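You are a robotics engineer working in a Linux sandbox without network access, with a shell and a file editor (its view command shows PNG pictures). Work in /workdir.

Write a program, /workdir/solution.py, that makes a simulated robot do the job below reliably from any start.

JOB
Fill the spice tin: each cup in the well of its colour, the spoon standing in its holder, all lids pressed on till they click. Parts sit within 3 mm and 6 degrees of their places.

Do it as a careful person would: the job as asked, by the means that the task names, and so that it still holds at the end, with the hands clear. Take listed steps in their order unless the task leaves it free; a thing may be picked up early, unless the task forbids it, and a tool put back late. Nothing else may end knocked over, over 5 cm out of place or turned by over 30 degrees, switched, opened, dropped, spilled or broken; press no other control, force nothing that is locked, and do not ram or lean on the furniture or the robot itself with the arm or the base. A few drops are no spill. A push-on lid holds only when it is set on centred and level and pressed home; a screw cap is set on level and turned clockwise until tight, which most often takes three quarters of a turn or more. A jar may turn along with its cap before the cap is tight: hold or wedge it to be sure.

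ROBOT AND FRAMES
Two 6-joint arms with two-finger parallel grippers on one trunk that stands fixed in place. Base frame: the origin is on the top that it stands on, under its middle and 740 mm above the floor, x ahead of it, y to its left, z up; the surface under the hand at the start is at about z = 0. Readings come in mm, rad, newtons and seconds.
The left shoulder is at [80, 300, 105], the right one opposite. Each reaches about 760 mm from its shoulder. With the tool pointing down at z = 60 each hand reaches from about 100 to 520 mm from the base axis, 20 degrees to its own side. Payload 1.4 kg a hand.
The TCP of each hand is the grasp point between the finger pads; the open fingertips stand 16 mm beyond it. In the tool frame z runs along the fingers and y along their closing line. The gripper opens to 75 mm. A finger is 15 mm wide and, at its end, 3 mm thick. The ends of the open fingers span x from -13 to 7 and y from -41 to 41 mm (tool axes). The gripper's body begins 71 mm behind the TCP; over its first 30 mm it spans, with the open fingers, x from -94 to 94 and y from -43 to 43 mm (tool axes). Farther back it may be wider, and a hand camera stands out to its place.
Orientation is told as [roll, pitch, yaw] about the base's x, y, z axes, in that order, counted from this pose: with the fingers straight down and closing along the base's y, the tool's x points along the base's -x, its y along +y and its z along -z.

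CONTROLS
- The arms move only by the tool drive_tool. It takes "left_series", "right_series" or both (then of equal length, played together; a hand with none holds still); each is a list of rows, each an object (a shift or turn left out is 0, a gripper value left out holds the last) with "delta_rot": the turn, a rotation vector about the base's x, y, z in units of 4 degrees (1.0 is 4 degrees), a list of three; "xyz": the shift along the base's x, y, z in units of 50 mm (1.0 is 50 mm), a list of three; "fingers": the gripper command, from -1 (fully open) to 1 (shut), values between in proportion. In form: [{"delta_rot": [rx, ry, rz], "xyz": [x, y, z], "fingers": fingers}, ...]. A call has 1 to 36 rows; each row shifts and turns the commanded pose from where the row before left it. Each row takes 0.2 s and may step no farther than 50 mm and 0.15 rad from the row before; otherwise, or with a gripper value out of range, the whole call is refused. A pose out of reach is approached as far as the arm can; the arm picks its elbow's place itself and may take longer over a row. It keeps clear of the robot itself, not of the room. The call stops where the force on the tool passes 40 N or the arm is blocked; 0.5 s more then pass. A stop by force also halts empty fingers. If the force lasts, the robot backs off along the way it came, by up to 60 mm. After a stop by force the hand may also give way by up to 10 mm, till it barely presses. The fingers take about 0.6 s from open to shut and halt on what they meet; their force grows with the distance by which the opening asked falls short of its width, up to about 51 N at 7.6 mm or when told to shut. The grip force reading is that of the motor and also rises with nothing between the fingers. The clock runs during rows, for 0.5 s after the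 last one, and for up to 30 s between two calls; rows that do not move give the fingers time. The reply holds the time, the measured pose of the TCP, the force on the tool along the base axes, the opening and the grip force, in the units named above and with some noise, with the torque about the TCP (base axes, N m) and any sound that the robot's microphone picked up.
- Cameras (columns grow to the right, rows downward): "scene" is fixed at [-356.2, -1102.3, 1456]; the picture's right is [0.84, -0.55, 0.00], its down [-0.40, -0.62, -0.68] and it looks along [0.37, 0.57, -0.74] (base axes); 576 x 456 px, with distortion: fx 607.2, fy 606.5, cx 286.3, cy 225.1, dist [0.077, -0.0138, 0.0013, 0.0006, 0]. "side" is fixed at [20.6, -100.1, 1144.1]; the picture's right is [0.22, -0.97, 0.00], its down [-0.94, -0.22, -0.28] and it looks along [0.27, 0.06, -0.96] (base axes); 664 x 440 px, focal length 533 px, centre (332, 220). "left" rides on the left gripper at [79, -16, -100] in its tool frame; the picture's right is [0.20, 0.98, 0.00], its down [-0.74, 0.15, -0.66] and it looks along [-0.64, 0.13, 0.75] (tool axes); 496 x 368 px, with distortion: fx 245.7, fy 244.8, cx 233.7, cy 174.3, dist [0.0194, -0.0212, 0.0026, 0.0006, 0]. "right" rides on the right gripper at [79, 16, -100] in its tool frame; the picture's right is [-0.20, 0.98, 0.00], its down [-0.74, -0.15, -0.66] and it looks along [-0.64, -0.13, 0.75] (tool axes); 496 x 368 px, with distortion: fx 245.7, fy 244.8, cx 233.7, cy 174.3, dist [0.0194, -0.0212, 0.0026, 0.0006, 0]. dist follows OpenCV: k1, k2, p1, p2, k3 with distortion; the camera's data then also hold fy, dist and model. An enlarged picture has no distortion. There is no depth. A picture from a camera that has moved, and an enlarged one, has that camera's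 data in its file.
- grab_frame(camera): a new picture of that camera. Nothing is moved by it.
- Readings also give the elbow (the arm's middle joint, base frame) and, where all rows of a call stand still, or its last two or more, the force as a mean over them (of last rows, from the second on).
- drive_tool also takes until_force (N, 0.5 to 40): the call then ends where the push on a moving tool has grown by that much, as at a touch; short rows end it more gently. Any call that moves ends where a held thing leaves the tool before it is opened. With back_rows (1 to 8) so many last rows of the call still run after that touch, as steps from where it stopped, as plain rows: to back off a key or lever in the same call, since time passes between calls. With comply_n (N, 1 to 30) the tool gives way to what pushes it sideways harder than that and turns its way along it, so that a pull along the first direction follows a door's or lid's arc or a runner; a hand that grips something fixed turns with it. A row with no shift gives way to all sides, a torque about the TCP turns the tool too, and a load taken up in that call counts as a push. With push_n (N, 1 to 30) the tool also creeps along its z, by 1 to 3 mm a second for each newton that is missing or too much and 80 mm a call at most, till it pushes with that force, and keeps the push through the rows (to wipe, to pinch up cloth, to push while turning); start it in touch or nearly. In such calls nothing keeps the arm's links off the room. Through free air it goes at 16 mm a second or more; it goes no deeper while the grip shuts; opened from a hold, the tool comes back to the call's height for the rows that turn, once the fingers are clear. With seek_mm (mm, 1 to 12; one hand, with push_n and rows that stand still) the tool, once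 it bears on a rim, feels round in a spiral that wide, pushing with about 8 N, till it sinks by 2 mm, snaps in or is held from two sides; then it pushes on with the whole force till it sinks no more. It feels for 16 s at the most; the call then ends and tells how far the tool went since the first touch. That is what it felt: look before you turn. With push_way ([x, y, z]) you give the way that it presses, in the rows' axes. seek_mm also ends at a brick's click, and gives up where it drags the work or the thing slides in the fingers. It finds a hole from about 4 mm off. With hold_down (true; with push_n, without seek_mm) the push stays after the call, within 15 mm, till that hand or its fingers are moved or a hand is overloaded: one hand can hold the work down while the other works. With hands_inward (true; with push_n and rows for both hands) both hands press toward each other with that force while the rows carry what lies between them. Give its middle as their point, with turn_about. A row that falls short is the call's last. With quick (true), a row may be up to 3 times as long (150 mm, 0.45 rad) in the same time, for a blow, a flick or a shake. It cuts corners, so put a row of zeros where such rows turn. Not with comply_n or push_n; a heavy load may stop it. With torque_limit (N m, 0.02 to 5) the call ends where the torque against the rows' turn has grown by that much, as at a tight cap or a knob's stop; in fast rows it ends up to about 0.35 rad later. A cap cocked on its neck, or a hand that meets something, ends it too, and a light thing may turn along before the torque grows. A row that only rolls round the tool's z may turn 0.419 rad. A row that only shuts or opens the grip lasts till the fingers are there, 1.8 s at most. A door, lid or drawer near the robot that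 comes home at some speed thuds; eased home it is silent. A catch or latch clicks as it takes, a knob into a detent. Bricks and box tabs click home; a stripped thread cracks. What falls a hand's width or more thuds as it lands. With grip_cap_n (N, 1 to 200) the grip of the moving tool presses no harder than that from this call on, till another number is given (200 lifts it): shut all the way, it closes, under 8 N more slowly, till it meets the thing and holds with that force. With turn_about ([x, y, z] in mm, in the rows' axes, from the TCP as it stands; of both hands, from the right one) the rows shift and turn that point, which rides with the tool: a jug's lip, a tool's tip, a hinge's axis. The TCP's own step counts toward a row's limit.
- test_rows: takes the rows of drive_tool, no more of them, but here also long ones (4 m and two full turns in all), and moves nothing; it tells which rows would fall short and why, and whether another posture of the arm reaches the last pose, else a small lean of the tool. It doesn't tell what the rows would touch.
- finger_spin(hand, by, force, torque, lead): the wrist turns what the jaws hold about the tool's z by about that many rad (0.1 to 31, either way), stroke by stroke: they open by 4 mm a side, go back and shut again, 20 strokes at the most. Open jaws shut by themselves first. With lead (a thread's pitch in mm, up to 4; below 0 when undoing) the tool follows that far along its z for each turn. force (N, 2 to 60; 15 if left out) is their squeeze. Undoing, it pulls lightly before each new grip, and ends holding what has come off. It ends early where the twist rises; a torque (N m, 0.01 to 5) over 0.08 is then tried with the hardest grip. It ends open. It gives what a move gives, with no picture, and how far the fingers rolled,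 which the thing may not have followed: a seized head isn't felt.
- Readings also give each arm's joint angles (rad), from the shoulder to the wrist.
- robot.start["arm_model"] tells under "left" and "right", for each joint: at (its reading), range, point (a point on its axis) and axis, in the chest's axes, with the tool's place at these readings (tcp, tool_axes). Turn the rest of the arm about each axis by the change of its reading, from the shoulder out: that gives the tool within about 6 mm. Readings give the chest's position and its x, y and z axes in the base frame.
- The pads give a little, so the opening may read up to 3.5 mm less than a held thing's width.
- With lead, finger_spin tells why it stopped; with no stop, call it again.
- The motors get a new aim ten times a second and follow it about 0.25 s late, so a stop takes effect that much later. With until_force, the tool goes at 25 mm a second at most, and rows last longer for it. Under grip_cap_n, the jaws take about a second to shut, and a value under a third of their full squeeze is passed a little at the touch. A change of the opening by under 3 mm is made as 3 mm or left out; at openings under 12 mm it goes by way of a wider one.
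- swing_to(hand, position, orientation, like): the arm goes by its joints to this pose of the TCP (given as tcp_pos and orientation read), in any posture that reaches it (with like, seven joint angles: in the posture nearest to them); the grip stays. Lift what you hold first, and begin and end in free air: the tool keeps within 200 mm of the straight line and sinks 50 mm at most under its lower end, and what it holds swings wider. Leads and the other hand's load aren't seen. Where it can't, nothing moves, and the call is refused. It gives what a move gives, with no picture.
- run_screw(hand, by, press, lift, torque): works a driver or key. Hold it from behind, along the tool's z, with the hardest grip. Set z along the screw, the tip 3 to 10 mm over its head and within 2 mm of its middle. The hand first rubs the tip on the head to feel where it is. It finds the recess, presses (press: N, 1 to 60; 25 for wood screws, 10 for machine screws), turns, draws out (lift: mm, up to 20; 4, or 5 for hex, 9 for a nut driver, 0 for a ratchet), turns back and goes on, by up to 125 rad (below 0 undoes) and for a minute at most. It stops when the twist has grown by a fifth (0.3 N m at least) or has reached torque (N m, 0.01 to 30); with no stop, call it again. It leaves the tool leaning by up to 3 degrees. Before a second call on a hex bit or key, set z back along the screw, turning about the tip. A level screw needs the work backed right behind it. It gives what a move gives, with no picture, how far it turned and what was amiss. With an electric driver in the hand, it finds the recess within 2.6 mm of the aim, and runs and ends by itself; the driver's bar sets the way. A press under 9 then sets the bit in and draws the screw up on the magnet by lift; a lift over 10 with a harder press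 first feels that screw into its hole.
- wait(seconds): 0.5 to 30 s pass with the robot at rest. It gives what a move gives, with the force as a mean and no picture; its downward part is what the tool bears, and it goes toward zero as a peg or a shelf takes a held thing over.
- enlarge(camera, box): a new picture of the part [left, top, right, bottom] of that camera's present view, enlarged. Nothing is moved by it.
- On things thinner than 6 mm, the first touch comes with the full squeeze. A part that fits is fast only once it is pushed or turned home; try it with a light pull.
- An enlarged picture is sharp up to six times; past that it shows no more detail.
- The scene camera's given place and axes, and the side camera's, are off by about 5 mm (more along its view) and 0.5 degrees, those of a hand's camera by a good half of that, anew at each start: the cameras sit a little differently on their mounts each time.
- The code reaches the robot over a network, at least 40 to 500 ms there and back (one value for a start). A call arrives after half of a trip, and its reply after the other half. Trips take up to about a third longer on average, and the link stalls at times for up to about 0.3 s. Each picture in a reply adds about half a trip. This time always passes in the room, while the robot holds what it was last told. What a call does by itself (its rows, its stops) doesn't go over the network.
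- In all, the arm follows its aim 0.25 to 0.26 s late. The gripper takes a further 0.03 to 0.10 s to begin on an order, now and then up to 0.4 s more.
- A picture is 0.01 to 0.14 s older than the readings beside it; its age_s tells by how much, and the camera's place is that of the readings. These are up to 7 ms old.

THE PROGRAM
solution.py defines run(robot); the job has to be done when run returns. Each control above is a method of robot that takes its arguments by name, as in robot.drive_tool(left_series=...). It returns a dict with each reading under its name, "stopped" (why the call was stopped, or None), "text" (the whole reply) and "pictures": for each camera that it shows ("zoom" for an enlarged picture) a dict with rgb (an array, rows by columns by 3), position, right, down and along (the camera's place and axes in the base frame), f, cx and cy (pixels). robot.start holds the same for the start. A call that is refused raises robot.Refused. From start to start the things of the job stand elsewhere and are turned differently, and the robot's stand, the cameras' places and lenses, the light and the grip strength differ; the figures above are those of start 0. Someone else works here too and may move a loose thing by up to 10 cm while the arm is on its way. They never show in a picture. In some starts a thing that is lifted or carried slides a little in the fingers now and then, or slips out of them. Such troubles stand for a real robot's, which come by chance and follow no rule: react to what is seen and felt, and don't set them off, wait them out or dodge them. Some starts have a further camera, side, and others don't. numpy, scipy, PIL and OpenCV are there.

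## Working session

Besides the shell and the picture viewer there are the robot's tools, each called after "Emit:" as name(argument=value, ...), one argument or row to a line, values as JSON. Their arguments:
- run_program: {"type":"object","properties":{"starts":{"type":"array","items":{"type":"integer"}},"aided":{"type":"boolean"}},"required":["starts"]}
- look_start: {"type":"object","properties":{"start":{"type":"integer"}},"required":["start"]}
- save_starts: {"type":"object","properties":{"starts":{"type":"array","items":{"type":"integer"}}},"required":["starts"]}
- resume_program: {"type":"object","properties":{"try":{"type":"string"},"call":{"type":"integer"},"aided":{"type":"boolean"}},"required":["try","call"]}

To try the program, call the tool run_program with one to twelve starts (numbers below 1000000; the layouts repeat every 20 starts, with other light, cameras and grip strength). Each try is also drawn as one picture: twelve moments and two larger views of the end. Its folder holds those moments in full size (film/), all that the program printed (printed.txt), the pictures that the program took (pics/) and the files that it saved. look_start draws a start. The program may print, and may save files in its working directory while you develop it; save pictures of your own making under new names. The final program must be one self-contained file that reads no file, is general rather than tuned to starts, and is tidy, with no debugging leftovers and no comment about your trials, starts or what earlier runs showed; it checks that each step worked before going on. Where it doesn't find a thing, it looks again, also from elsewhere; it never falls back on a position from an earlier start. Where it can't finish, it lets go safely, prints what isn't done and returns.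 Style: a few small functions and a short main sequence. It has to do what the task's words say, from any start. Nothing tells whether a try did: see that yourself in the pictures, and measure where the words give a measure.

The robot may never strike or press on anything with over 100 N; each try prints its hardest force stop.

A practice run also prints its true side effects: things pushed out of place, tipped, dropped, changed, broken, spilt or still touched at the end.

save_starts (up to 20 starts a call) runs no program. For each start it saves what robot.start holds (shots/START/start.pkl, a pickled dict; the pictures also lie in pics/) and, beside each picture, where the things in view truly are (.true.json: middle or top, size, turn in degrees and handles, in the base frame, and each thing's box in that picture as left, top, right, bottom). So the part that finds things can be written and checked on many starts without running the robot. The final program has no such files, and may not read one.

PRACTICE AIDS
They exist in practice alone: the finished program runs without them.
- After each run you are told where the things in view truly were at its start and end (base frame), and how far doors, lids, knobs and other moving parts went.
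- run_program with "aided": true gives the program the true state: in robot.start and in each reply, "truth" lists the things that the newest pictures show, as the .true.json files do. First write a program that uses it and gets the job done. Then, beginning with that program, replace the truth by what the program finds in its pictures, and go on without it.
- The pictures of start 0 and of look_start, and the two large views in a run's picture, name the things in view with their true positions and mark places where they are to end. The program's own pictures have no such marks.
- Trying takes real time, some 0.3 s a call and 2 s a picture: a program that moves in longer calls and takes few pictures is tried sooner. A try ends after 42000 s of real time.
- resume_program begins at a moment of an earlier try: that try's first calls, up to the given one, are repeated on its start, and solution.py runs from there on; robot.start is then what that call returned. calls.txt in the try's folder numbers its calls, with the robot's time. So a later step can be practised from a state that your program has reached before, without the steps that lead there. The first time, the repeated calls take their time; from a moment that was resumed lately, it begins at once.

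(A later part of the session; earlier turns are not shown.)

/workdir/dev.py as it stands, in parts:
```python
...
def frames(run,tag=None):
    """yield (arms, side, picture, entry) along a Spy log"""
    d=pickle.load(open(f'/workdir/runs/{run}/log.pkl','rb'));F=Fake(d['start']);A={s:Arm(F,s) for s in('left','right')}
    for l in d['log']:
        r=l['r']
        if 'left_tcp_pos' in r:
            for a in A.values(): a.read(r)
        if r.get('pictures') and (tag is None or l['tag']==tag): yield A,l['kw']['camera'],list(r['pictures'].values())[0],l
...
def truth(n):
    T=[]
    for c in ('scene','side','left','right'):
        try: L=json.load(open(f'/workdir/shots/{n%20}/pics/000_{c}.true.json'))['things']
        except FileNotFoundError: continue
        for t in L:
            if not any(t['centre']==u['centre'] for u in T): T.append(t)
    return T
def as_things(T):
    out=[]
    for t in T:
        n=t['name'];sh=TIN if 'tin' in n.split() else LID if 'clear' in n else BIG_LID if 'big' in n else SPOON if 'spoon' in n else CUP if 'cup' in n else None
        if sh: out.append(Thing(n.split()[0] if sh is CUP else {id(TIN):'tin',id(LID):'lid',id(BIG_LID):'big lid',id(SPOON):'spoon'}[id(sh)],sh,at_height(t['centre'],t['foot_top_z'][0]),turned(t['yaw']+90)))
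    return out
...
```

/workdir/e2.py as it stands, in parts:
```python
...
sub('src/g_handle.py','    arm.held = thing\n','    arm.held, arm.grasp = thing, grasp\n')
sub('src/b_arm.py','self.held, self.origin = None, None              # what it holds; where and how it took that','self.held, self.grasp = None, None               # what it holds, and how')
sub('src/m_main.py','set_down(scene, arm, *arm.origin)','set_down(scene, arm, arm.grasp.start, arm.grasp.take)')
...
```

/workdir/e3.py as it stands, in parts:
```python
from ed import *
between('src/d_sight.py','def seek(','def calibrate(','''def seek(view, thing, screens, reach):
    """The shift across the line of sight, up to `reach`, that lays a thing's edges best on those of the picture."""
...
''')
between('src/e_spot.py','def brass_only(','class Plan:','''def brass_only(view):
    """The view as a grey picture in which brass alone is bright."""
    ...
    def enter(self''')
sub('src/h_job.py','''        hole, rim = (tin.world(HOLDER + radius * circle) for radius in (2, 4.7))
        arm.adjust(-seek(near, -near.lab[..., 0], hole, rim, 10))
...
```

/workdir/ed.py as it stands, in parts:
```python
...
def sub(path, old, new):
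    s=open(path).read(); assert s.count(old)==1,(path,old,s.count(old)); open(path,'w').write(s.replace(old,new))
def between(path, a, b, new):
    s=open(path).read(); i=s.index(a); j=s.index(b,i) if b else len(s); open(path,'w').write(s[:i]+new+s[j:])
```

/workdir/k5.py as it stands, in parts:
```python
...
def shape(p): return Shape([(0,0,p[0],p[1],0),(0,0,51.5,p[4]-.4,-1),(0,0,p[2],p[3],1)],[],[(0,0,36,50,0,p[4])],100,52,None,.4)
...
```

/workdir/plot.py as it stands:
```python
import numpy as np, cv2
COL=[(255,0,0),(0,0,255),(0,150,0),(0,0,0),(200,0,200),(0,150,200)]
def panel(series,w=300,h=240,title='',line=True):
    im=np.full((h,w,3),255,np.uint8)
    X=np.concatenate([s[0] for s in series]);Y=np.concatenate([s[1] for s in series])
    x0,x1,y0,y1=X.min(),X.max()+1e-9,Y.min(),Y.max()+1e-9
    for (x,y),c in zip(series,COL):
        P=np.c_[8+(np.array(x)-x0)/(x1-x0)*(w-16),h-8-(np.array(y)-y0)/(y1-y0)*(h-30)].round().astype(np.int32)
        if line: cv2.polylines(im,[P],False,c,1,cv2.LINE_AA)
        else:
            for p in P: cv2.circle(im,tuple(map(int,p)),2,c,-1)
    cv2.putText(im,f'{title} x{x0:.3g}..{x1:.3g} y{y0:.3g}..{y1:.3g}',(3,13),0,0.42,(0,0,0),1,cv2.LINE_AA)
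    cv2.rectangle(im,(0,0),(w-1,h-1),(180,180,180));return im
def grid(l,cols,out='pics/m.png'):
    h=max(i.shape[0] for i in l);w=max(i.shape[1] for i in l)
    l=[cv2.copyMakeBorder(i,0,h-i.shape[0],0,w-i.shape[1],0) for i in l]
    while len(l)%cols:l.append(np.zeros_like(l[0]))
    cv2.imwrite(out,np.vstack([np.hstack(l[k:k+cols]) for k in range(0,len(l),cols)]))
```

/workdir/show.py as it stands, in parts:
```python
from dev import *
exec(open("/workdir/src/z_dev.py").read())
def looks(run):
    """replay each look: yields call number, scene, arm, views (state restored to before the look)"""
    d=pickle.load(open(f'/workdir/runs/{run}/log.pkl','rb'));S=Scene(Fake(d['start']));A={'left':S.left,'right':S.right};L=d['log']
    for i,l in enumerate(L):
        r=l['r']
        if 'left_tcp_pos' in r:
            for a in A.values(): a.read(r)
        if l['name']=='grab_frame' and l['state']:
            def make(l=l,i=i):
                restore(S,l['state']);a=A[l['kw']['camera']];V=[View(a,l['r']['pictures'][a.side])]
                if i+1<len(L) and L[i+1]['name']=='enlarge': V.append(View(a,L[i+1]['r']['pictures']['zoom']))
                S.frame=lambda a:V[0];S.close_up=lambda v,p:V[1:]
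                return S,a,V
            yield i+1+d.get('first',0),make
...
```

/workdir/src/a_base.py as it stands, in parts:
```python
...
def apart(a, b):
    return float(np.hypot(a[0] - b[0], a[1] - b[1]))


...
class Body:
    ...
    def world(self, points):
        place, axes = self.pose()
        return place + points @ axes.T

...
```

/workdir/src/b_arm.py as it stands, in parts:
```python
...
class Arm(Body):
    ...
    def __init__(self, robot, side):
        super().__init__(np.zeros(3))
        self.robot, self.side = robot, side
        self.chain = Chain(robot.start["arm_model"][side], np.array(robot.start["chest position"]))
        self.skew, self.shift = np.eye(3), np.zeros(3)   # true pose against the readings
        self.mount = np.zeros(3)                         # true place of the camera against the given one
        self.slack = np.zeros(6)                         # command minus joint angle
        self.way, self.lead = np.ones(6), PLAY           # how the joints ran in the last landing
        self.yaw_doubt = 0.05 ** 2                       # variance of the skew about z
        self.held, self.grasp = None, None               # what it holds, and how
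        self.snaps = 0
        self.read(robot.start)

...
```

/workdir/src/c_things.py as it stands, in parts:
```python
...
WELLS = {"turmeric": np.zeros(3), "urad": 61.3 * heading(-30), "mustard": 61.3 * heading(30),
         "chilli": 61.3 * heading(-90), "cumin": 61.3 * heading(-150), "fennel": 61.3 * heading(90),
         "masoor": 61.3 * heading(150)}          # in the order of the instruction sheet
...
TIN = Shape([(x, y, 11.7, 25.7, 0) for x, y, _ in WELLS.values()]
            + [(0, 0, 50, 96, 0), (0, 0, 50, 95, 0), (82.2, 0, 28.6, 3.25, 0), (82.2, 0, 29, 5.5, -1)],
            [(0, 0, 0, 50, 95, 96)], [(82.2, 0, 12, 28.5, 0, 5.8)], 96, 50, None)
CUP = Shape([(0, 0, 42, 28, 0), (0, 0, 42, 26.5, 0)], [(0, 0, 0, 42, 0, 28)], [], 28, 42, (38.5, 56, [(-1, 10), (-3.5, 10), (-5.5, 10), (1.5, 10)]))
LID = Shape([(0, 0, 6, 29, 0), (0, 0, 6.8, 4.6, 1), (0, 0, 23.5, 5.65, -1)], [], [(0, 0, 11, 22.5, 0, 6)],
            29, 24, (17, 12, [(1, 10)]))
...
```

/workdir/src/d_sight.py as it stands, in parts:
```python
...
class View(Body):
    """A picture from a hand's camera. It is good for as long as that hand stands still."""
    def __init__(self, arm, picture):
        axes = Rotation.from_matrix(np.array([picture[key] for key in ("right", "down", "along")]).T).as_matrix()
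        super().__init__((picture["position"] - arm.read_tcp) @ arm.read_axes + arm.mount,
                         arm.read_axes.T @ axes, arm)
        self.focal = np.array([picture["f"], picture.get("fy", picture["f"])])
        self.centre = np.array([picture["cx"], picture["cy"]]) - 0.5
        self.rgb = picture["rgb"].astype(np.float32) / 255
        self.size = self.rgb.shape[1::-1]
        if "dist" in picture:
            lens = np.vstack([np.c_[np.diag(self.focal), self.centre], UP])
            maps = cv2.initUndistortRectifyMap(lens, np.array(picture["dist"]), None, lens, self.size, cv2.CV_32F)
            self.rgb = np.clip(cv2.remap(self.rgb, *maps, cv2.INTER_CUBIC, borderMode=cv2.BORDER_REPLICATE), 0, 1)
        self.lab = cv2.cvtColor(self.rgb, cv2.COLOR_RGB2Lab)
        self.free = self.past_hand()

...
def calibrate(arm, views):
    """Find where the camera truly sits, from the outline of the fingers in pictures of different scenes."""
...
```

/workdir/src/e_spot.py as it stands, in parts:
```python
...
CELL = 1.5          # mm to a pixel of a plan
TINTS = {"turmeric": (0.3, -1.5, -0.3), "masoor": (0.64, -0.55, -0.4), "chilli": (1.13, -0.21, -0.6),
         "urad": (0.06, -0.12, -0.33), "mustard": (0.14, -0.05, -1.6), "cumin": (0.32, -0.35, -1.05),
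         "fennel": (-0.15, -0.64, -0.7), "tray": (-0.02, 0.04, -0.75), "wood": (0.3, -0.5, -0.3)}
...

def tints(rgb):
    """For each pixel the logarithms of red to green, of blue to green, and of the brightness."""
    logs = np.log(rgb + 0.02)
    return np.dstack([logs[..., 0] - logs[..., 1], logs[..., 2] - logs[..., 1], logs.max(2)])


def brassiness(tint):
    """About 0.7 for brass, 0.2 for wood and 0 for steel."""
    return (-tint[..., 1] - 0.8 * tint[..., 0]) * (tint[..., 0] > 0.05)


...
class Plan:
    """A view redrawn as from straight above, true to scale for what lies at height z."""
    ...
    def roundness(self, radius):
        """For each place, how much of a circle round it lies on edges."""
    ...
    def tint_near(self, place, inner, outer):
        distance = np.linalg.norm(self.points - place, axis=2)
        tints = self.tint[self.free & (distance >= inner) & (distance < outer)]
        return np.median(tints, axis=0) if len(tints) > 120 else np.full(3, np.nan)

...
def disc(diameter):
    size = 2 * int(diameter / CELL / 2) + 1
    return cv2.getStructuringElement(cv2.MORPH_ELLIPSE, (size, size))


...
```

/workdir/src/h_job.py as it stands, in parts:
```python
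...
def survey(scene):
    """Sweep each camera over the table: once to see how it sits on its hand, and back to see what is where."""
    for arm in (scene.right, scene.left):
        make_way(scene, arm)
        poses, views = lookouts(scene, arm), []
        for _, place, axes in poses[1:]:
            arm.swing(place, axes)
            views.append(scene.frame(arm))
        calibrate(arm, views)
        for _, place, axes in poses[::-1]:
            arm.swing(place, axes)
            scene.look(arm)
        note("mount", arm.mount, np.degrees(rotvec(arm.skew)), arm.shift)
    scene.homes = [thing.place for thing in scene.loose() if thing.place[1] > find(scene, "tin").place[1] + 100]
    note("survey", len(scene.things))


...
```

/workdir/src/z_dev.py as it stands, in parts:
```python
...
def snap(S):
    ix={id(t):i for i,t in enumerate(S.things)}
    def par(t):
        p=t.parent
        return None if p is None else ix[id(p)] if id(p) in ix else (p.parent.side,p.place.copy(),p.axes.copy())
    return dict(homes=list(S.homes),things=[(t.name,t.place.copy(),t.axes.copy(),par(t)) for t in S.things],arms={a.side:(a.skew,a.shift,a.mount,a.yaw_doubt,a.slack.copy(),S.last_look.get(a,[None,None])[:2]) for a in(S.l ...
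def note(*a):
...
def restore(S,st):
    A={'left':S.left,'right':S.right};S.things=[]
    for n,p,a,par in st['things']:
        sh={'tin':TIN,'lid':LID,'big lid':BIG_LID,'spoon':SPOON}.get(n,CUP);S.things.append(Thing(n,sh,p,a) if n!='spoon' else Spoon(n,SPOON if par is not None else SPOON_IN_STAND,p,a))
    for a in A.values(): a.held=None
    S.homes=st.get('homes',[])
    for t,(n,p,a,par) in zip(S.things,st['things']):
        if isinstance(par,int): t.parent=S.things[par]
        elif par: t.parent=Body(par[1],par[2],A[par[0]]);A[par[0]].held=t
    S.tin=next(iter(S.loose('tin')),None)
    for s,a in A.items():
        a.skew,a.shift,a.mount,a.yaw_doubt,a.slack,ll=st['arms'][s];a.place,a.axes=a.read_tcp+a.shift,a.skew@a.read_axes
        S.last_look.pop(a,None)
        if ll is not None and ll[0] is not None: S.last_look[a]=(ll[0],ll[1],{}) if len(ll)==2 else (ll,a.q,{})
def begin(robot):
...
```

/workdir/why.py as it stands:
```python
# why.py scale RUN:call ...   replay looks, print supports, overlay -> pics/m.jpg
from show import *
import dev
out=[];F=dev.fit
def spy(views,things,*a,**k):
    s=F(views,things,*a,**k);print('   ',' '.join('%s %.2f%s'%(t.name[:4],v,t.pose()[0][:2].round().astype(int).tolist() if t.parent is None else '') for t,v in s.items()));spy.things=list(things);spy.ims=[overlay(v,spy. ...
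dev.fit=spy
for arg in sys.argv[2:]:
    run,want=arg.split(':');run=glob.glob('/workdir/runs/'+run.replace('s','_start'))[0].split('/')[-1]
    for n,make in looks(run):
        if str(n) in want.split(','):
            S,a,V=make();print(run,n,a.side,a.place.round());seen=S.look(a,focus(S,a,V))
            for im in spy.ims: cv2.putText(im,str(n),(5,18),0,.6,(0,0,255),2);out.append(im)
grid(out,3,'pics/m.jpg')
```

View /workdir/start0/pics/000_side.png

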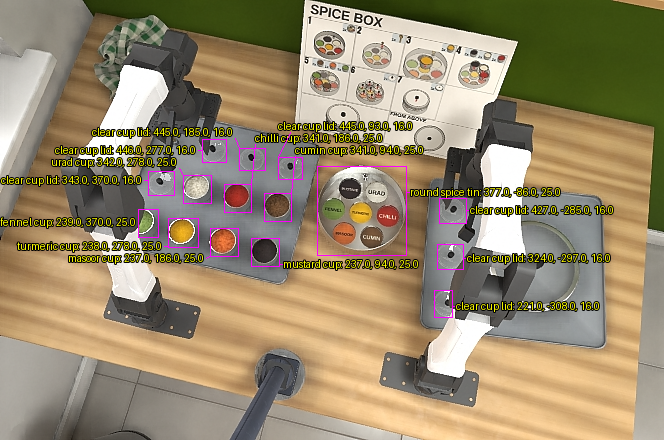

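```bash
cd /workdir && cat > t15.py <<'E'
# tints of cups, tray and wood per start and camera
from show import *
import dev
rec=[]
def mode(T,start):
    m=np.array(start,float)
    for _ in range(8):
        sel=(np.abs(T-m)<[.12,.15,.5]).all(1)
        if sel.sum()<100: return m*np.nan,0
        m=np.median(T[sel],axis=0)
    return m,sel.mean()
runs=[f[5:] for f in sorted(glob.glob('runs/008_start*'))+sorted(glob.glob('runs/02[0-4]_start*'))]
done=set()
for run in runs:
    n=int(run.split('start')[1])
    if n in done: continue
    try: V={'left':[],'right':[]};T=as_things(truth(n))
    except Exception as e: print(run,e);continue
    k=0
    for A,s,p,l in frames(run):
        if l['name']!='grab_frame': continue
        k+=1
        if k>22: break
        v=View(A[s],p);lo=Plan(v,4);hi=Plan(v,46);c={}
        for t in T:
            if t.shape is CUP:
                # nearest round thing
                sc=hi.roundness(27.2)*(np.linalg.norm(hi.points[...,:2]-t.place[:2],axis=2)<22)
                if sc.max()>.5:
                    pl=hi.points[np.unravel_index(sc.argmax(),sc.shape)];c[t.name]=hi.tint_near(pl,0,19)
        V[s].append((lo.tint[lo.free][::7],c))
    if k<8: continue
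    done.add(n)
    for s in V:
        if not V[s]: continue
        a=np.vstack([x[0] for x in V[s]]);tr,f=mode(a,TINTS['tray']);wd,g=mode(a,TINTS['wood'])
        per=np.array([mode(x[0],tr)[0] for x in V[s]])
        print(n,s[0],'tray',tr,round(f,2),'sd',np.nanstd(per,axis=0),'wood',wd,round(g,2),wd-tr)
        for x in V[s]:
            for name,t in x[1].items(): rec.append((n,s,name,t,tr,wd))
pickle.dump(rec,open('tint.pkl','wb'))
for name in WELLS:
    R=[r for r in rec if r[2]==name and np.isfinite(r[3]).all()]
    for lab,X in(('raw',[r[3] for r in R]),('-tray',[r[3]-r[4] for r in R]),('-wood',[r[3]-r[5] for r in R])):
        X=np.array(X);print(name,lab,len(R),np.nanmedian(X,0),np.nanstd(X,0),np.nanmin(X,0),np.nanmax(X,0))
E
time python t15.py
```

```text
0 l tray [-0.04  0.   -0.73] 0.45 sd [0.   0.01 0.11] wood [ 0.18 -0.32 -0.42] 0.33 [ 0.22 -0.33  0.31]
0 r tray [-0.04  0.   -0.78] 0.52 sd [0.02 0.02 0.04] wood [ 0.18 -0.32 -0.4 ] 0.37 [ 0.21 -0.32  0.38]
1 l tray [ 0.02 -0.   -0.68] 0.56 sd [0.   0.   0.06] wood [ 0.23 -0.33 -0.39] 0.26 [ 0.22 -0.33  0.3 ]
1 r tray [ 0.01 -0.   -0.66] 0.55 sd [0.01 0.03 0.11] wood [ 0.22 -0.33 -0.37] 0.28 [ 0.21 -0.33  0.29]
10 l tray [-0.04  0.02 -0.7 ] 0.5 sd [0.   0.01 0.09] wood [ 0.18 -0.33 -0.48] 0.33 [ 0.22 -0.35  0.22]
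10 r tray [-0.01  0.01 -0.73] 0.49 sd [0.02 0.03 0.08] wood [ 0.19 -0.3  -0.39] 0.28 [ 0.2  -0.31  0.34]
13 l tray [-0.04  0.03 -0.72] 0.51 sd [0.   0.   0.07] wood [ 0.18 -0.29 -0.33] 0.31 [ 0.22 -0.32  0.39]
13 r tray [nan nan nan] 0 sd [nan nan nan] wood [ 0.33 -0.36 -0.24] 0.35 [nan nan nan]
17 l tray [-0.01  0.03 -0.72] 0.5 sd [0.   0.01 0.04] wood [ 0.21 -0.29 -0.32] 0.33 [ 0.22 -0.32  0.4 ]
17 r tray [ 0.    0.   -0.64] 0.49 sd [0.01 0.01 0.11] wood [ 0.21 -0.31 -0.23] 0.35 [ 0.2  -0.31  0.41]
19 l tray [ 0.   -0.02 -0.66] 0.54 sd [0.01 0.02 0.12] wood [ 0.21 -0.33 -0.29] 0.25 [ 0.21 -0.31  0.37]
19 r tray [ 0.07 -0.05 -0.64] 0.55 sd [0.01 0.02 0.09] wood [ 0.28 -0.39 -0.25] 0.3 [ 0.21 -0.34  0.39]
2 l tray [-0.03  0.02 -0.63] 0.41 sd [0.01 0.01 0.18] wood [ 0.18 -0.3  -0.28] 0.39 [ 0.21 -0.32  0.35]
2 r tray [ 0.03 -0.01 -0.67] 0.52 sd [0.02 0.03 0.04] wood [ 0.23 -0.33 -0.25] 0.35 [ 0.21 -0.33  0.42]
4 l tray [ 0.   -0.01 -0.76] 0.49 sd [0.   0.   0.06] wood [ 0.22 -0.34 -0.31] 0.33 [ 0.21 -0.33  0.45]
4 r tray [-0.01 -0.01 -0.67] 0.48 sd [0.01 0.02 0.09] wood [ 0.2  -0.32 -0.26] 0.35 [ 0.21 -0.31  0.41]
5 l tray [-0.04  0.03 -0.8 ] 0.48 sd [0.01 0.01 0.12] wood [ 0.18 -0.28 -0.46] 0.34 [ 0.21 -0.31  0.34]
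5 r tray [ 0.    0.01 -0.79] 0.49 sd [0.01 0.02 0.1 ] wood [ 0.2  -0.29 -0.39] 0.35 [ 0.2 -0.3  0.4]
6 l tray [-0.03  0.03 -0.61] 0.49 sd [0.   0.   0.07] wood [ 0.19 -0.3  -0.32] 0.36 [ 0.22 -0.33  0.29]
6 r tray [ 0.01  0.01 -0.84] 0.43 sd [0.02 0.03 0.12] wood [ 0.21 -0.3  -0.36] 0.35 [ 0.21 -0.31  0.48]
7 l tray [ 0.02 -0.03 -0.73] 0.49 sd [0.01 0.01 0.02] wood [ 0.24 -0.36 -0.31] 0.3 [ 0.21 -0.33  0.41]
7 r tray [ 0.03 -0.04 -0.73] 0.56 sd [0.01 0.02 0.04] wood [ 0.24 -0.39 -0.41] 0.3 [ 0.21 -0.35  0.32]
9 l tray [ 0.02 -0.03 -0.63] 0.49 sd [0.   0.   0.06] wood [ 0.23 -0.34 -0.23] 0.35 [ 0.21 -0.31  0.4 ]
9 r tray [ 0.04 -0.04 -0.56] 0.47 sd [0.01 0.02 0.09] wood [ 0.23 -0.33 -0.11] 0.36 [ 0.2  -0.29  0.45]
turmeric raw 16 [ 0.3  -1.53 -0.21] [0.02 0.05 0.07] [ 0.28 -1.62 -0.28] [ 0.34 -1.41 -0.07]
turmeric -tray 16 [ 0.32 -1.55  0.51] [0.01 0.04 0.07] [ 0.31 -1.61  0.35] [ 0.33 -1.41  0.6 ]
turmeric -wood 16 [ 0.11 -1.22  0.17] [0.   0.05 0.07] [ 0.1  -1.29  0.05] [ 0.12 -1.08  0.31]
urad raw 20 [ 0.05 -0.12 -0.34] [0.02 0.02 0.11] [ 0.02 -0.15 -0.58] [ 0.09 -0.09 -0.17]
urad -tray 20 [ 0.06 -0.13  0.38] [0.01 0.01 0.1 ] [ 0.05 -0.17  0.14] [ 0.09 -0.11  0.5 ]
urad -wood 20 [-0.15  0.19  0.02] [0.01 0.01 0.1 ] [-0.16  0.17 -0.25] [-0.13  0.23  0.16]
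mustard raw 20 [ 0.11 -0.04 -1.39] [0.04 0.02 0.24] [ 0.07 -0.08 -1.93] [ 0.23 -0.   -1.11]
mustard -tray 20 [ 0.11 -0.04 -0.75] [0.04 0.02 0.2 ] [ 0.08 -0.08 -1.19] [ 0.21 -0.01 -0.45]
mustard -wood 20 [-0.1   0.28 -1.07] [0.03 0.02 0.21] [-0.13  0.24 -1.59] [-0.01  0.31 -0.82]
chilli raw 28 [ 1.14 -0.21 -0.63] [0.04 0.04 0.14] [ 1.05 -0.28 -1.04] [ 1.21 -0.16 -0.4 ]
chilli -tray 28 [ 1.14 -0.22  0.04] [0.03 0.02 0.11] [ 1.05 -0.26 -0.2 ] [ 1.2  -0.18  0.24]
chilli -wood 28 [ 0.93  0.11 -0.34] [0.03 0.03 0.15] [ 0.85  0.06 -0.68] [ 0.99  0.16 -0.05]
cumin raw 25 [ 0.34 -0.38 -1.07] [0.03 0.05 0.13] [ 0.28 -0.49 -1.31] [ 0.43 -0.26 -0.86]
cumin -tray 25 [ 0.35 -0.4  -0.34] [0.03 0.05 0.12] [ 0.27 -0.46 -0.58] [ 0.37 -0.26 -0.17]
cumin -wood 25 [ 0.13 -0.07 -0.71] [0.02 0.05 0.14] [ 0.06 -0.15 -0.99] [ 0.16  0.07 -0.52]
fennel raw 10 [-0.16 -0.58 -0.57] [0.02 0.03 0.08] [-0.18 -0.64 -0.76] [-0.12 -0.53 -0.47]
fennel -tray 10 [-0.13 -0.59  0.1 ] [0.01 0.02 0.05] [-0.15 -0.64  0.02] [-0.13 -0.57  0.18]
fennel -wood 10 [-0.35 -0.27 -0.22] [0.01 0.03 0.07] [-0.36 -0.33 -0.33] [-0.34 -0.22 -0.08]
masoor raw 20 [ 0.64 -0.53 -0.28] [0.05 0.11 0.11] [ 0.61 -0.8  -0.54] [ 0.76 -0.45 -0.12]
masoor -tray 20 [ 0.66 -0.54  0.46] [0.04 0.11 0.07] [ 0.63 -0.79  0.26] [ 0.77 -0.46  0.56]
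masoor -wood 20 [ 0.44 -0.22  0.1 ] [0.04 0.11 0.11] [ 0.42 -0.48 -0.14] [ 0.56 -0.15  0.26]
numpy/lib/_nanfunctions_impl.py:2015: RuntimeWarning: Degrees of freedom <= 0 for slice.
  var = nanvar(a, axis=axis, dtype=dtype, out=out, ddof=ddof,

real	0m14.018s
user	0m14.187s
sys	0m0.236s
```

```bash
cd /workdir && python - <<'E'
from ed import *
sub('src/b_arm.py','''        self.slack = np.zeros(6)  ''','''        self.gain = np.ones(3, np.float32)               # white balance of the camera
        self.slack = np.zeros(6)  ''')
sub('src/d_sight.py','''self.rgb = picture["rgb"].astype(np.float32) / 255''','''self.rgb = np.minimum(picture["rgb"] * arm.gain / 255, 1)''')
between('src/e_spot.py','TINTS = {','def tints','''TINTS = {"turmeric": (0.32, -1.55, -0.25), "masoor": (0.66, -0.57, -0.3), "chilli": (1.14, -0.22, -0.65),
         "urad": (0.06, -0.13, -0.35), "mustard": (0.12, -0.04, -1.5), "cumin": (0.35, -0.39, -1.05),
         "fennel": (-0.13, -0.6, -0.6), "tray": (0, 0, -0.7), "wood": (0.21, -0.32, -0.35)}
TINT_SPREAD = np.array([0.08, 0.13, 0.25])


''')
sub('src/e_spot.py','''def brassiness(tint):''','''def balance(arm, views):
    """Take the camera's colour cast out, so that the trays and the table come out in their known tints."""
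    seen, cast = np.vstack([tints(view.rgb)[view.free > 0][::11] for view in views]), np.zeros(3)
    offsets = np.vstack([seen - TINTS[name] for name in ("tray", "wood")])
    for reach in (0.25, 0.2, 0.15, 0.1, 0.07):
        cast = np.median(offsets[(np.abs(offsets - cast) < [reach, reach, 0.7]).all(1)], axis=0)
    arm.gain = arm.gain * np.exp([-cast[0], 0, -cast[1]] - cast[2]).astype(np.float32)


def brassiness(tint):''')
sub('src/h_job.py','''        calibrate(arm, views)
''','''        balance(arm, views)
        calibrate(arm, views)
''')
sub('src/z_dev.py','a.slack.copy(),S.last_look.get(a,[None,None])[:2]) for','a.slack.copy(),S.last_look.get(a,[None,None])[:2]) for')
sub('src/z_dev.py','return dict(homes=list(S.homes),','return dict(homes=list(S.homes),gain={a.side:a.gain for a in(S.left,S.right)},')
sub('src/z_dev.py','''        S.last_look.pop(a,None)''','''        S.last_look.pop(a,None)
        if 'gain' in st: a.gain=st['gain'][s]''')
sub('show.py','''    for i,l in enumerate(L):
        r=l['r']''','''    if not any('gain' in (l['state'] or {}) for l in L):
        for s,a in A.items():
            P=[l['r']['pictures'][s] for l in L if l['name']=='grab_frame' and l['kw']['camera']==s][:5]
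            if P: balance(a,[View(a,p) for p in P])
    for i,l in enumerate(L):
        r=l['r']''')
E
cat ed.py; cat > t16.py <<'E'
# tints of all round patches after white balance, labelled by truth
from show import *
rec=[]
for run in sys.argv[1:]:
    d=pickle.load(open(f'runs/{run}/log.pkl','rb'));first=d.get('first',0)
    for n,make in looks(run):
        r=d['log'][n-1-first]['r']
        if n<24 or 'truth' not in r: continue
        S,a,V=make();T=as_things(r['truth']);tin=[t for t in T if t.shape is TIN]
        for z,rad in((46,27.2),(12,25.7)):
            P=Plan(V[0],z);score=P.roundness(rad)
            for cell in map(tuple,np.argwhere((score>.5)&(score==cv2.dilate(score,disc(40))))):
                p=P.points[cell];t,ar=P.tint_near(p,0,19),P.tint_near(p,30,38)
                if not np.isfinite(t).all(): continue
                lab='none'
                cups=[c for c in T if c.shape is CUP]
                if z==46:
                    c=min(cups,key=lambda c:apart(c.place,p),default=None)
                    if c and apart(c.place,p)<22 and c.place[2]<9:
                        lid=any(l.shape is LID and apart(l.place,c.place)<6 for l in T)
                        lab=c.name+(' lid' if lid else ' in' if tin and apart(tin[0].place,p)<96 else '')
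                elif tin:
                    w=min(WELLS,key=lambda w:apart(tin[0].world(WELLS[w]),p))
                    if apart(tin[0].world(WELLS[w]),p)<18 and not any(c.name==w and apart(c.place,p)<30 for c in cups): lab=w+' well'
                near=min([apart(u.place,p)-u.shape.radius for u in T]+[99])
                rec.append((run,n,a.side,z,lab,t,ar,score[cell],p,near))
    print(run,{s:A.gain for s,A in(('l',S.left),('r',S.right))})
pickle.dump(rec,open('tint.pkl','wb'))
E
time python t16.py 024_start0 024_start13 024_start6 024_start7 018_start1 023_start17; cat > t17.py <<'E'
from dev import *
rec=pickle.load(open('tint.pkl','rb'))
for lab in sorted({r[4] for r in rec}):
    X=np.array([r[5] for r in rec if r[4]==lab]);print(lab.ljust(14),len(X),np.median(X,0),np.percentile(X,2,axis=0),np.percentile(X,98,axis=0))
E
python t17.py
```

```text
import re
def sub(path, old, new):
    s=open(path).read(); assert s.count(old)==1,(path,old,s.count(old)); open(path,'w').write(s.replace(old,new))
def between(path, a, b, new):
    s=open(path).read(); i=s.index(a); j=s.index(b,i) if b else len(s); open(path,'w').write(s[:i]+new+s[j:])
024_start0 {'l': array([1.16, 1.13, 1.16], dtype=float32), 'r': array([1.1 , 1.07, 1.07], dtype=float32)}
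024_start13 {'l': array([1.17, 1.17, 1.19], dtype=float32), 'r': array([0.86, 0.99, 1.05], dtype=float32)}
024_start6 {'l': array([1.08, 1.08, 1.09], dtype=float32), 'r': array([1.08, 1.1 , 1.1 ], dtype=float32)}
024_start7 {'l': array([1.08, 1.13, 1.2 ], dtype=float32), 'r': array([0.98, 1.02, 1.07], dtype=float32)}
018_start1 {'l': array([1.04, 1.09, 1.15], dtype=float32), 'r': array([0.95, 0.97, 0.99], dtype=float32)}
023_start17 {'l': array([1.12, 1.16, 1.19], dtype=float32), 'r': array([0.97, 0.98, 0.99], dtype=float32)}
chilli         140 [ 1.15 -0.21 -0.65] [ 1.07 -0.28 -1.17] [ 1.22 -0.14 -0.37]
chilli in      42 [ 1.13 -0.19 -0.62] [ 1.1  -0.23 -1.2 ] [ 1.18 -0.17 -0.43]
chilli lid     42 [ 0.37 -0.03 -0.8 ] [ 0.15 -0.09 -0.93] [ 0.65 -0.01 -0.61]
chilli well    83 [ 1.17 -0.21 -0.64] [ 0.91 -0.33 -1.19] [ 1.3  -0.09 -0.44]
cumin          138 [ 0.33 -0.41 -1.08] [ 0.25 -0.46 -1.77] [ 0.37 -0.21 -0.76]
cumin in       31 [ 0.34 -0.4  -1.17] [ 0.13 -0.47 -1.94] [ 0.37 -0.1  -0.88]
cumin lid      10 [ 0.12 -0.08 -1.03] [ 0.12 -0.09 -1.09] [ 0.14 -0.08 -0.92]
cumin well     37 [ 0.29 -0.3  -0.93] [ 0.2  -0.45 -1.37] [ 0.35 -0.16 -0.77]
fennel         82 [-0.17 -0.59 -0.61] [-0.2  -0.78 -1.43] [-0.12 -0.42 -0.41]
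fennel in      65 [-0.16 -0.76 -1.02] [-0.17 -0.85 -1.43] [-0.13 -0.58 -0.7 ]
fennel lid     8 [-0.08 -0.31 -0.87] [-0.11 -0.39 -0.91] [ 0.01 -0.05 -0.79]
fennel well    80 [-0.14 -0.73 -1.18] [-0.17 -0.84 -1.71] [-0.11 -0.61 -0.73]
masoor         145 [ 0.65 -0.5  -0.35] [ 0.55 -0.85 -0.92] [ 0.75 -0.3  -0.07]
masoor in      42 [ 0.72 -0.71 -0.51] [ 0.69 -0.87 -1.1 ] [ 0.77 -0.64 -0.27]
masoor lid     17 [ 0.18 -0.05 -0.68] [ 0.09 -0.29 -0.81] [ 0.52 -0.03 -0.41]
masoor well    81 [ 0.64 -0.62 -0.66] [ 0.55 -0.86 -1.19] [ 0.72 -0.4  -0.3 ]
mustard        87 [ 0.13 -0.03 -1.68] [ 0.07 -0.1  -2.17] [ 0.26  0.02 -1.24]
mustard in     30 [ 0.18 -0.07 -2.01] [ 0.14 -0.08 -2.26] [ 0.2  -0.04 -1.74]
mustard lid    23 [ 0.04 -0.03 -1.27] [ 0.03 -0.04 -1.39] [ 0.05 -0.01 -1.03]
mustard well   76 [ 0.18 -0.04 -1.85] [ 0.13 -0.08 -2.26] [ 0.23 -0.   -1.47]
none           1327 [ 0.31 -0.33 -0.55] [-0.18 -1.78 -1.95] [ 1.21  0.02 -0.06]
turmeric       84 [ 0.31 -1.58 -0.2 ] [ 0.28 -1.74 -1.04] [ 0.36 -1.43 -0.03]
turmeric in    63 [ 0.34 -1.68 -0.54] [ 0.3  -1.82 -1.06] [ 0.36 -1.36 -0.21]
turmeric lid   72 [ 0.23 -0.38 -0.62] [ 0.17 -0.58 -0.88] [ 0.26 -0.22 -0.4 ]
turmeric well  53 [ 0.28 -1.74 -0.41] [ 0.24 -1.98 -0.72] [ 0.32 -1.08 -0.09]
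urad           124 [ 0.04 -0.1  -0.39] [ 0.03 -0.17 -1.12] [ 0.09 -0.07 -0.15]
urad in        34 [ 0.05 -0.1  -0.42] [ 0.04 -0.18 -1.27] [ 0.09 -0.09 -0.29]
urad lid       58 [ 0.04 -0.08 -0.66] [ 0.03 -0.1  -0.88] [ 0.06 -0.05 -0.51]
urad well      38 [ 0.04 -0.08 -0.43] [ 0.02 -0.09 -0.9 ] [ 0.05 -0.05 -0.17]
real	1m2.636s
user	1m1.841s
sys	0m3.189s
```

```bash
cd /workdir && cat > moved.py <<'E'
# things that jumped without a hand near (from aided logs)
from dev import *
for run in sys.argv[1:]:
    d=pickle.load(open(f'runs/{run}/log.pkl','rb'));last=[];tcp=None
    for i,l in enumerate(d['log']):
        r=l['r']
        if 'left_tcp_pos' in r: tcp=[r['left_tcp_pos'],r['right_tcp_pos']];t=r['time_s']
        if l['name']!='grab_frame' or 'truth' not in r: continue
        for u in r['truth']:
            c=np.array(u['centre']);same=[k for k in last if k[0]==u['name']]
            k=min(same,key=lambda k:apart(k[1],c),default=None)
            if k and (apart(k[1],c)<6): k[1]=c;k[2]=i+1;k[3]=u['yaw'];continue
            held=min(apart(c,h) for h in tcp)<30
            if k and i>30 and not held and c[2]<30 and not 'lid' in u['name'] or (k and not held and i>30 and c[2]<32): print(run,'call',k[2],'-',i+1,'t',round(t),u['name'],k[1],k[3],'->',c,u['yaw'],'hands',np.round(tcp).tolist())
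            if k and 'clear' not in u['name']: k[1]=c;k[2]=i+1;k[3]=u['yaw']
            else: last.append([u['name'],c,i+1,u['yaw']])
E
python moved.py 024_start0 024_start13 024_start6 024_start7 018_start1 023_start0 023_start1 023_start6 023_start17 | cut -c1-220 | head -40; python - <<'E'
from dev import *
rec=pickle.load(open('tint.pkl','rb'))
for lab in ['urad','urad in','urad well','mustard','mustard in','mustard well','cumin','cumin well']:
    X=np.array([r[5][2]-r[6][2] for r in rec if r[4]==lab]);print(lab,np.nanpercentile(X,[0,2,50,98,100]))
E
```

```text
024_start0 call 91 - 95 t 175 cumin cup [341.  94.  25.] -90.0 -> [327. 121.  25.] -91.0 hands [[236.0, 276.0, 123.0], [298.0, -451.0, 138.0]]
024_start7 call 125 - 131 t 214 chilli cup [293. 179.  25.] -94.0 -> [305. 152.  25.] -94.0 hands [[297.0, 421.0, 138.0], [234.0, 134.0, 58.0]]
024_start7 call 874 - 905 t 1478 clear cup lid [177.  97.  16.] -153.0 -> [192.  67.  16.] -152.0 hands [[303.0, 364.0, 94.0], [292.0, -453.0, 132.0]]
024_start7 call 900 - 953 t 1563 clear cup lid [176. 103.  77.] -151.0 -> [180. 116.  20.] -150.0 hands [[297.0, 419.0, 136.0], [208.0, 76.0, 32.0]]
024_start7 call 953 - 956 t 1566 clear cup lid [180. 116.  20.] -150.0 -> [176. 122.  16.] -147.0 hands [[297.0, 419.0, 136.0], [211.0, 73.0, 95.0]]
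024_start7 call 960 - 964 t 1580 clear cup lid [176. 122.  16.] -147.0 -> [169. 126.  16.] -146.0 hands [[297.0, 419.0, 136.0], [203.0, 68.0, 100.0]]
018_start1 call 42 - 45 t 90 mustard cup [207. -16.  25.] -89.0 -> [242. -30.  25.] -89.0 hands [[301.0, 421.0, 137.0], [203.0, 157.0, 120.0]]
urad [-0.43 -0.3   0.42  0.81  0.88]
urad in [0.   0.01 0.9  1.24 1.24]
urad well [-0.16 -0.15  0.33  0.44  0.44]
mustard [-1.2  -1.03 -0.72 -0.45 -0.41]
mustard in [-1.1  -1.01 -0.68 -0.42 -0.4 ]
mustard well [-1.61 -1.49 -1.08 -0.57  0.37]
cumin [-0.73 -0.62 -0.21  0.16  0.31]
cumin well [-1.03 -0.95 -0.34  0.25  0.28]
```

```bash
cd /workdir && cat > t17.py <<'E'
from dev import *
rec=pickle.load(open('tint.pkl','rb'))
def run(k,SP,lim,diff):
    C=collections.Counter()
    for r in rec:
        t,ar=r[5].copy(),r[6]
        if not np.isfinite(ar).all(): continue
        d=np.linalg.norm((t-ar)/SP)
        t[2]-=k*(ar[2]+.8)
        off,name=min((np.linalg.norm((t-TINTS[n])/SP),n) for n in TINTS)
        got=name if off<lim and name in WELLS and d>diff else '-'
        lab=r[4]
        if lab=='none':
            if r[3]==46 and r[9]>5 and r[8][0]<515: C['phantom' if got!='-' else 'none ok']+=1; 
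            continue
        if 'lid' in lab: continue
        w=lab.split()[0];kind=(lab.split()+['loose'])[1]
        C[kind+' ok' if got==w else (kind,w,got)]+=1
    print(k,SP,lim,diff,dict(C))
for k in(0,.5,.8):
    for SP in((.08,.13,.25),(.06,.12,.35),(.06,.14,.45)): run(k,np.array(SP),4,.9)
E
python t17.py
```

```text
0 [0.08 0.13 0.25] 4 0.9 {'loose ok': 762, 'phantom': 10, 'well ok': 413, 'none ok': 39, ('loose', 'cumin', 'turmeric'): 2, 'in ok': 299, ('well', 'urad', '-'): 8, ('well', 'fennel', '-'): 10, ('well', 'masoor', '-'): 2, ('loose', 'urad', '-'): 19, ('loose', 'turmeric', '-'): 1, ('well', 'masoor', 'cumin'): 3, ('well', 'mustard', 'turmeric'): 1, ('loose', 'urad', 'mustard'): 5, ('well', 'cumin', '-'): 4, ('well', 'turmeric', '-'): 1, ('well', 'chilli', 'masoor'): 1, ('loose', 'masoor', 'cumin'): 9, ('in', 'urad', '-'): 4, ('well', 'cumin', 'mustard'): 5, ('in', 'cumin', '-'): 1, ('loose', 'masoor', '-'): 1, ('in', 'masoor', '-'): 1, ('in', 'cumin', 'mustard'): 2, ('loose', 'cumin', '-'): 1}
0 [0.06 0.12 0.35] 4 0.9 {'loose ok': 781, 'none ok': 41, 'well ok': 417, 'phantom': 8, ('loose', 'cumin', 'turmeric'): 2, ('loose', 'cumin', '-'): 5, ('well', 'urad', '-'): 11, 'in ok': 302, ('well', 'mustard', 'turmeric'): 1, ('well', 'cumin', '-'): 9, ('loose', 'urad', '-'): 6, ('loose', 'urad', 'mustard'): 5, ('well', 'chilli', '-'): 2, ('well', 'turmeric', '-'): 3, ('in', 'urad', '-'): 2, ('well', 'cumin', 'mustard'): 5, ('loose', 'masoor', '-'): 1, ('in', 'masoor', '-'): 1, ('in', 'cumin', 'mustard'): 2}
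0 [0.06 0.14 0.45] 4 0.9 {'loose ok': 786, 'none ok': 39, 'well ok': 406, ('well', 'urad', '-'): 24, 'phantom': 10, ('loose', 'cumin', 'turmeric'): 2, ('loose', 'cumin', '-'): 5, 'in ok': 302, ('well', 'mustard', 'turmeric'): 1, ('well', 'cumin', '-'): 10, ('loose', 'urad', '-'): 3, ('loose', 'urad', 'mustard'): 4, ('well', 'chilli', '-'): 2, ('in', 'urad', '-'): 3, ('well', 'cumin', 'mustard'): 5, ('in', 'cumin', 'mustard'): 2}
0.5 [0.08 0.13 0.25] 4 0.9 {'loose ok': 781, 'none ok': 42, 'well ok': 427, 'phantom': 7, ('loose', 'cumin', 'turmeric'): 2, ('loose', 'cumin', '-'): 2, 'in ok': 303, ('well', 'urad', '-'): 7, ('well', 'masoor', 'cumin'): 3, ('well', 'mustard', 'turmeric'): 1, ('loose', 'urad', 'mustard'): 2, ('well', 'turmeric', '-'): 3, ('well', 'cumin', '-'): 1, ('well', 'chilli', 'masoor'): 1, ('loose', 'masoor', 'cumin'): 8, ('loose', 'urad', '-'): 4, ('in', 'urad', '-'): 2, ('well', 'cumin', 'mustard'): 5, ('loose', 'masoor', '-'): 1, ('in', 'cumin', '-'): 1, ('in', 'cumin', 'mustard'): 1}
0.5 [0.06 0.12 0.35] 4 0.9 {'loose ok': 787, 'none ok': 42, 'well ok': 421, 'phantom': 7, ('loose', 'cumin', 'turmeric'): 2, ('loose', 'cumin', '-'): 6, ('well', 'urad', '-'): 12, 'in ok': 303, ('well', 'mustard', 'turmeric'): 1, ('well', 'cumin', '-'): 4, ('loose', 'urad', 'mustard'): 2, ('well', 'chilli', '-'): 2, ('well', 'turmeric', '-'): 3, ('in', 'urad', '-'): 2, ('well', 'cumin', 'mustard'): 5, ('loose', 'masoor', '-'): 1, ('in', 'cumin', 'mustard'): 2, ('loose', 'urad', '-'): 2}
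0.5 [0.06 0.14 0.45] 4 0.9 {'loose ok': 788, 'none ok': 42, 'well ok': 407, ('well', 'urad', '-'): 24, 'phantom': 7, ('loose', 'cumin', 'turmeric'): 2, ('loose', 'cumin', '-'): 6, 'in ok': 302, ('well', 'cumin', '-'): 9, ('well', 'mustard', 'turmeric'): 1, ('loose', 'urad', '-'): 3, ('well', 'chilli', '-'): 2, ('loose', 'urad', 'mustard'): 1, ('in', 'urad', '-'): 3, ('well', 'cumin', 'mustard'): 5, ('in', 'cumin', 'mustard'): 2}
0.8 [0.08 0.13 0.25] 4 0.9 {'loose ok': 786, 'none ok': 39, 'well ok': 412, 'phantom': 10, ('loose', 'cumin', 'turmeric'): 2, ('loose', 'cumin', '-'): 3, 'in ok': 300, ('well', 'cumin', '-'): 6, ('well', 'urad', '-'): 9, ('well', 'masoor', 'cumin'): 8, ('well', 'mustard', 'turmeric'): 1, ('loose', 'urad', '-'): 5, ('loose', 'urad', 'mustard'): 2, ('well', 'turmeric', '-'): 3, ('well', 'fennel', '-'): 2, ('well', 'chilli', 'masoor'): 1, ('loose', 'masoor', 'cumin'): 1, ('in', 'urad', '-'): 2, ('well', 'cumin', 'mustard'): 6, ('loose', 'masoor', '-'): 1, ('in', 'cumin', '-'): 5}
0.8 [0.06 0.12 0.35] 4 0.9 {'loose ok': 787, 'none ok': 39, 'well ok': 420, 'phantom': 10, ('loose', 'cumin', 'turmeric'): 2, ('loose', 'cumin', '-'): 6, ('well', 'urad', '-'): 12, 'in ok': 303, ('well', 'cumin', '-'): 4, ('well', 'mustard', 'turmeric'): 1, ('loose', 'urad', 'mustard'): 2, ('well', 'chilli', '-'): 2, ('well', 'turmeric', '-'): 3, ('in', 'urad', '-'): 2, ('well', 'cumin', 'mustard'): 6, ('loose', 'masoor', '-'): 1, ('in', 'cumin', 'urad'): 1, ('in', 'cumin', 'mustard'): 1, ('loose', 'urad', '-'): 2}
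0.8 [0.06 0.14 0.45] 4 0.9 {'loose ok': 788, 'none ok': 40, 'well ok': 411, ('well', 'urad', '-'): 24, 'phantom': 9, ('loose', 'cumin', 'turmeric'): 2, ('loose', 'cumin', '-'): 6, 'in ok': 302, ('well', 'cumin', '-'): 4, ('well', 'mustard', 'turmeric'): 1, ('loose', 'urad', 'mustard'): 2, ('well', 'chilli', '-'): 2, ('in', 'urad', '-'): 3, ('well', 'cumin', 'mustard'): 6, ('in', 'cumin', 'mustard'): 2, ('loose', 'urad', '-'): 2}
```

```bash
cd /workdir && cat > t18.py <<'E'
from dev import *
rec=pickle.load(open('tint.pkl','rb'));SP=np.array((.06,.12,.35))
for r in rec:
    t,ar=r[5].copy(),r[6]
    if not np.isfinite(ar).all(): continue
    d=np.linalg.norm((t-ar)/SP);t[2]-=.5*(ar[2]+.8)
    off,name=min((np.linalg.norm((t-TINTS[n])/SP),n) for n in TINTS)
    got=name if off<4 and name in WELLS and d>.9 else '-';lab=r[4]
    if (lab=='none' and r[3]==46 and r[9]>5 and r[8][0]<515 and got!='-') or (lab in WELLS and got not in(lab,'-')): print(r[0],r[1],r[2],lab,got,r[5],r[6],round(r[7],2),r[8][:2].round(),round(off,1),round(d,1))
E
python t18.py; python why.py 1.2 024s7:691,696,700,704,708,711 2>&1 | cut -c1-200; grep -n "^\[\(6[89]\|7[0-3]\)[0-9]\]" runs/024_start7/notes.txt | cut -c1-150
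```

```text
024_start0 105 left none turmeric [ 0.33 -1.67 -0.35] [ 0.32 -1.5  -0.77] 0.5 [289. 309.] 1.0 1.8
024_start0 107 left cumin turmeric [ 0.34 -1.74 -0.47] [ 0.34 -1.59 -0.75] 0.54 [347. 126.] 1.8 1.5
024_start13 125 left none turmeric [ 0.34 -1.67 -0.48] [ 0.32 -1.48 -0.91] 0.56 [295. 164.] 1.1 2.0
024_start13 196 right none chilli [ 1.23 -0.29 -1.08] [ 0.02 -0.01 -1.19] 0.54 [374. 129.] 1.8 20.2
024_start13 226 left urad mustard [ 0.04 -0.12 -1.12] [-0.04  0.04 -0.69] 0.65 [353. 179.] 1.7 2.3
024_start7 109 left none turmeric [ 0.33 -1.66 -0.48] [ 0.31 -1.48 -0.79] 0.53 [224. 232.] 1.1 1.8
024_start7 111 left cumin turmeric [ 0.35 -1.73 -0.46] [ 0.33 -1.41 -0.77] 0.55 [276.  93.] 1.7 2.8
024_start7 169 left urad mustard [ 0.06 -0.15 -1.18] [-0.02  0.02 -0.81] 0.63 [302. 267.] 1.7 2.2
018_start1 223 right none urad [ 0.03 -0.04 -0.19] [ 0.04 -0.06 -0.69] 0.61 [ 513. -104.] 0.9 1.4
018_start1 699 right none mustard [ 0.09 -0.08 -1.59] [ 0.06 -0.08 -0.54] 0.55 [ 341. -770.] 0.8 3.1
018_start1 712 right none urad [ 0.04 -0.05 -0.36] [ 0.04 -0.29 -0.96] 0.53 [483. -50.] 0.8 2.7
024_start7 691 right [181.  90. 100.]
    lid 0.71[174, 107]
024_start7 708 right [172. 107.  38.]
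    lid 0.69
024_start7 711 right [174. 107.  89.]
    lid 0.63
204:[680] gripped 11.5 [-0.9, 0.4, 1.6] [0.2, 1.8, -0.0]
205:[682] lifted [-0.5, 0.4, 1.5] [0.1, 1.5, -0.0]
206:[695] over lid [1.0, -0.9, 19.8]
207:[696] down [-1.1, -0.8, 8.1]
208:[709] gripped 11.3 [1.4, 0.5, 6.8] [-1.2, 0.9, 0.2]
209:[711] lifted [2.7, 0.5, 6.6] [-1.6, 1.4, 0.3]
210:[714] top [2.9, -2.1, 31.7] [0.2, -0.5]
211:[723] settled [-0.5, -1.1, 8.9]
212:[725] mouth [0.4, -2.0, 9.3] [0.3, -0.3] TRUE [-56.4, -36.0] z55 t3
213:[731] settled [0.9, 0.0, 9.8]
214:[733] mouth [0.4, -0.8, 9.8] [0.2, -0.3] TRUE [-55.4, -35.0] z55 t4
215:[736] sunk [-0.3, -1.8, -0.4] [1.0, -0.4] [0.3, -0.3, 5.7] TRUE [-57.4, -37.0] z45 t3
216:[739] press 10 [0.1, 0.6, 18.0] [280.4, -128.4, 69.4]
```

```bash
cd /workdir && grep -n "^ *\(68[5-9]\|69[0-9]\|70[0-9]\|71[01]\)\b" runs/024_start7/calls.txt | cut -c1-60 | grep -i "grab" ; python why.py 1.3 024s7:691,694,708 2>&1 | cut -c1-200
```

```text
688:688 1074.5 s grab_frame
691:691 1084.4 s grab_frame
694:694 1088.3 s grab_frame
708:708 1121.1 s grab_frame
711:711 1124.1 s grab_frame
024_start7 691 right [181.  90. 100.]
    lid 0.71[174, 107]
024_start7 694 right [175. 107.  53.]
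    lid 0.54[174, 107]
024_start7 708 right [172. 107.  38.]
    lid 0.69
```

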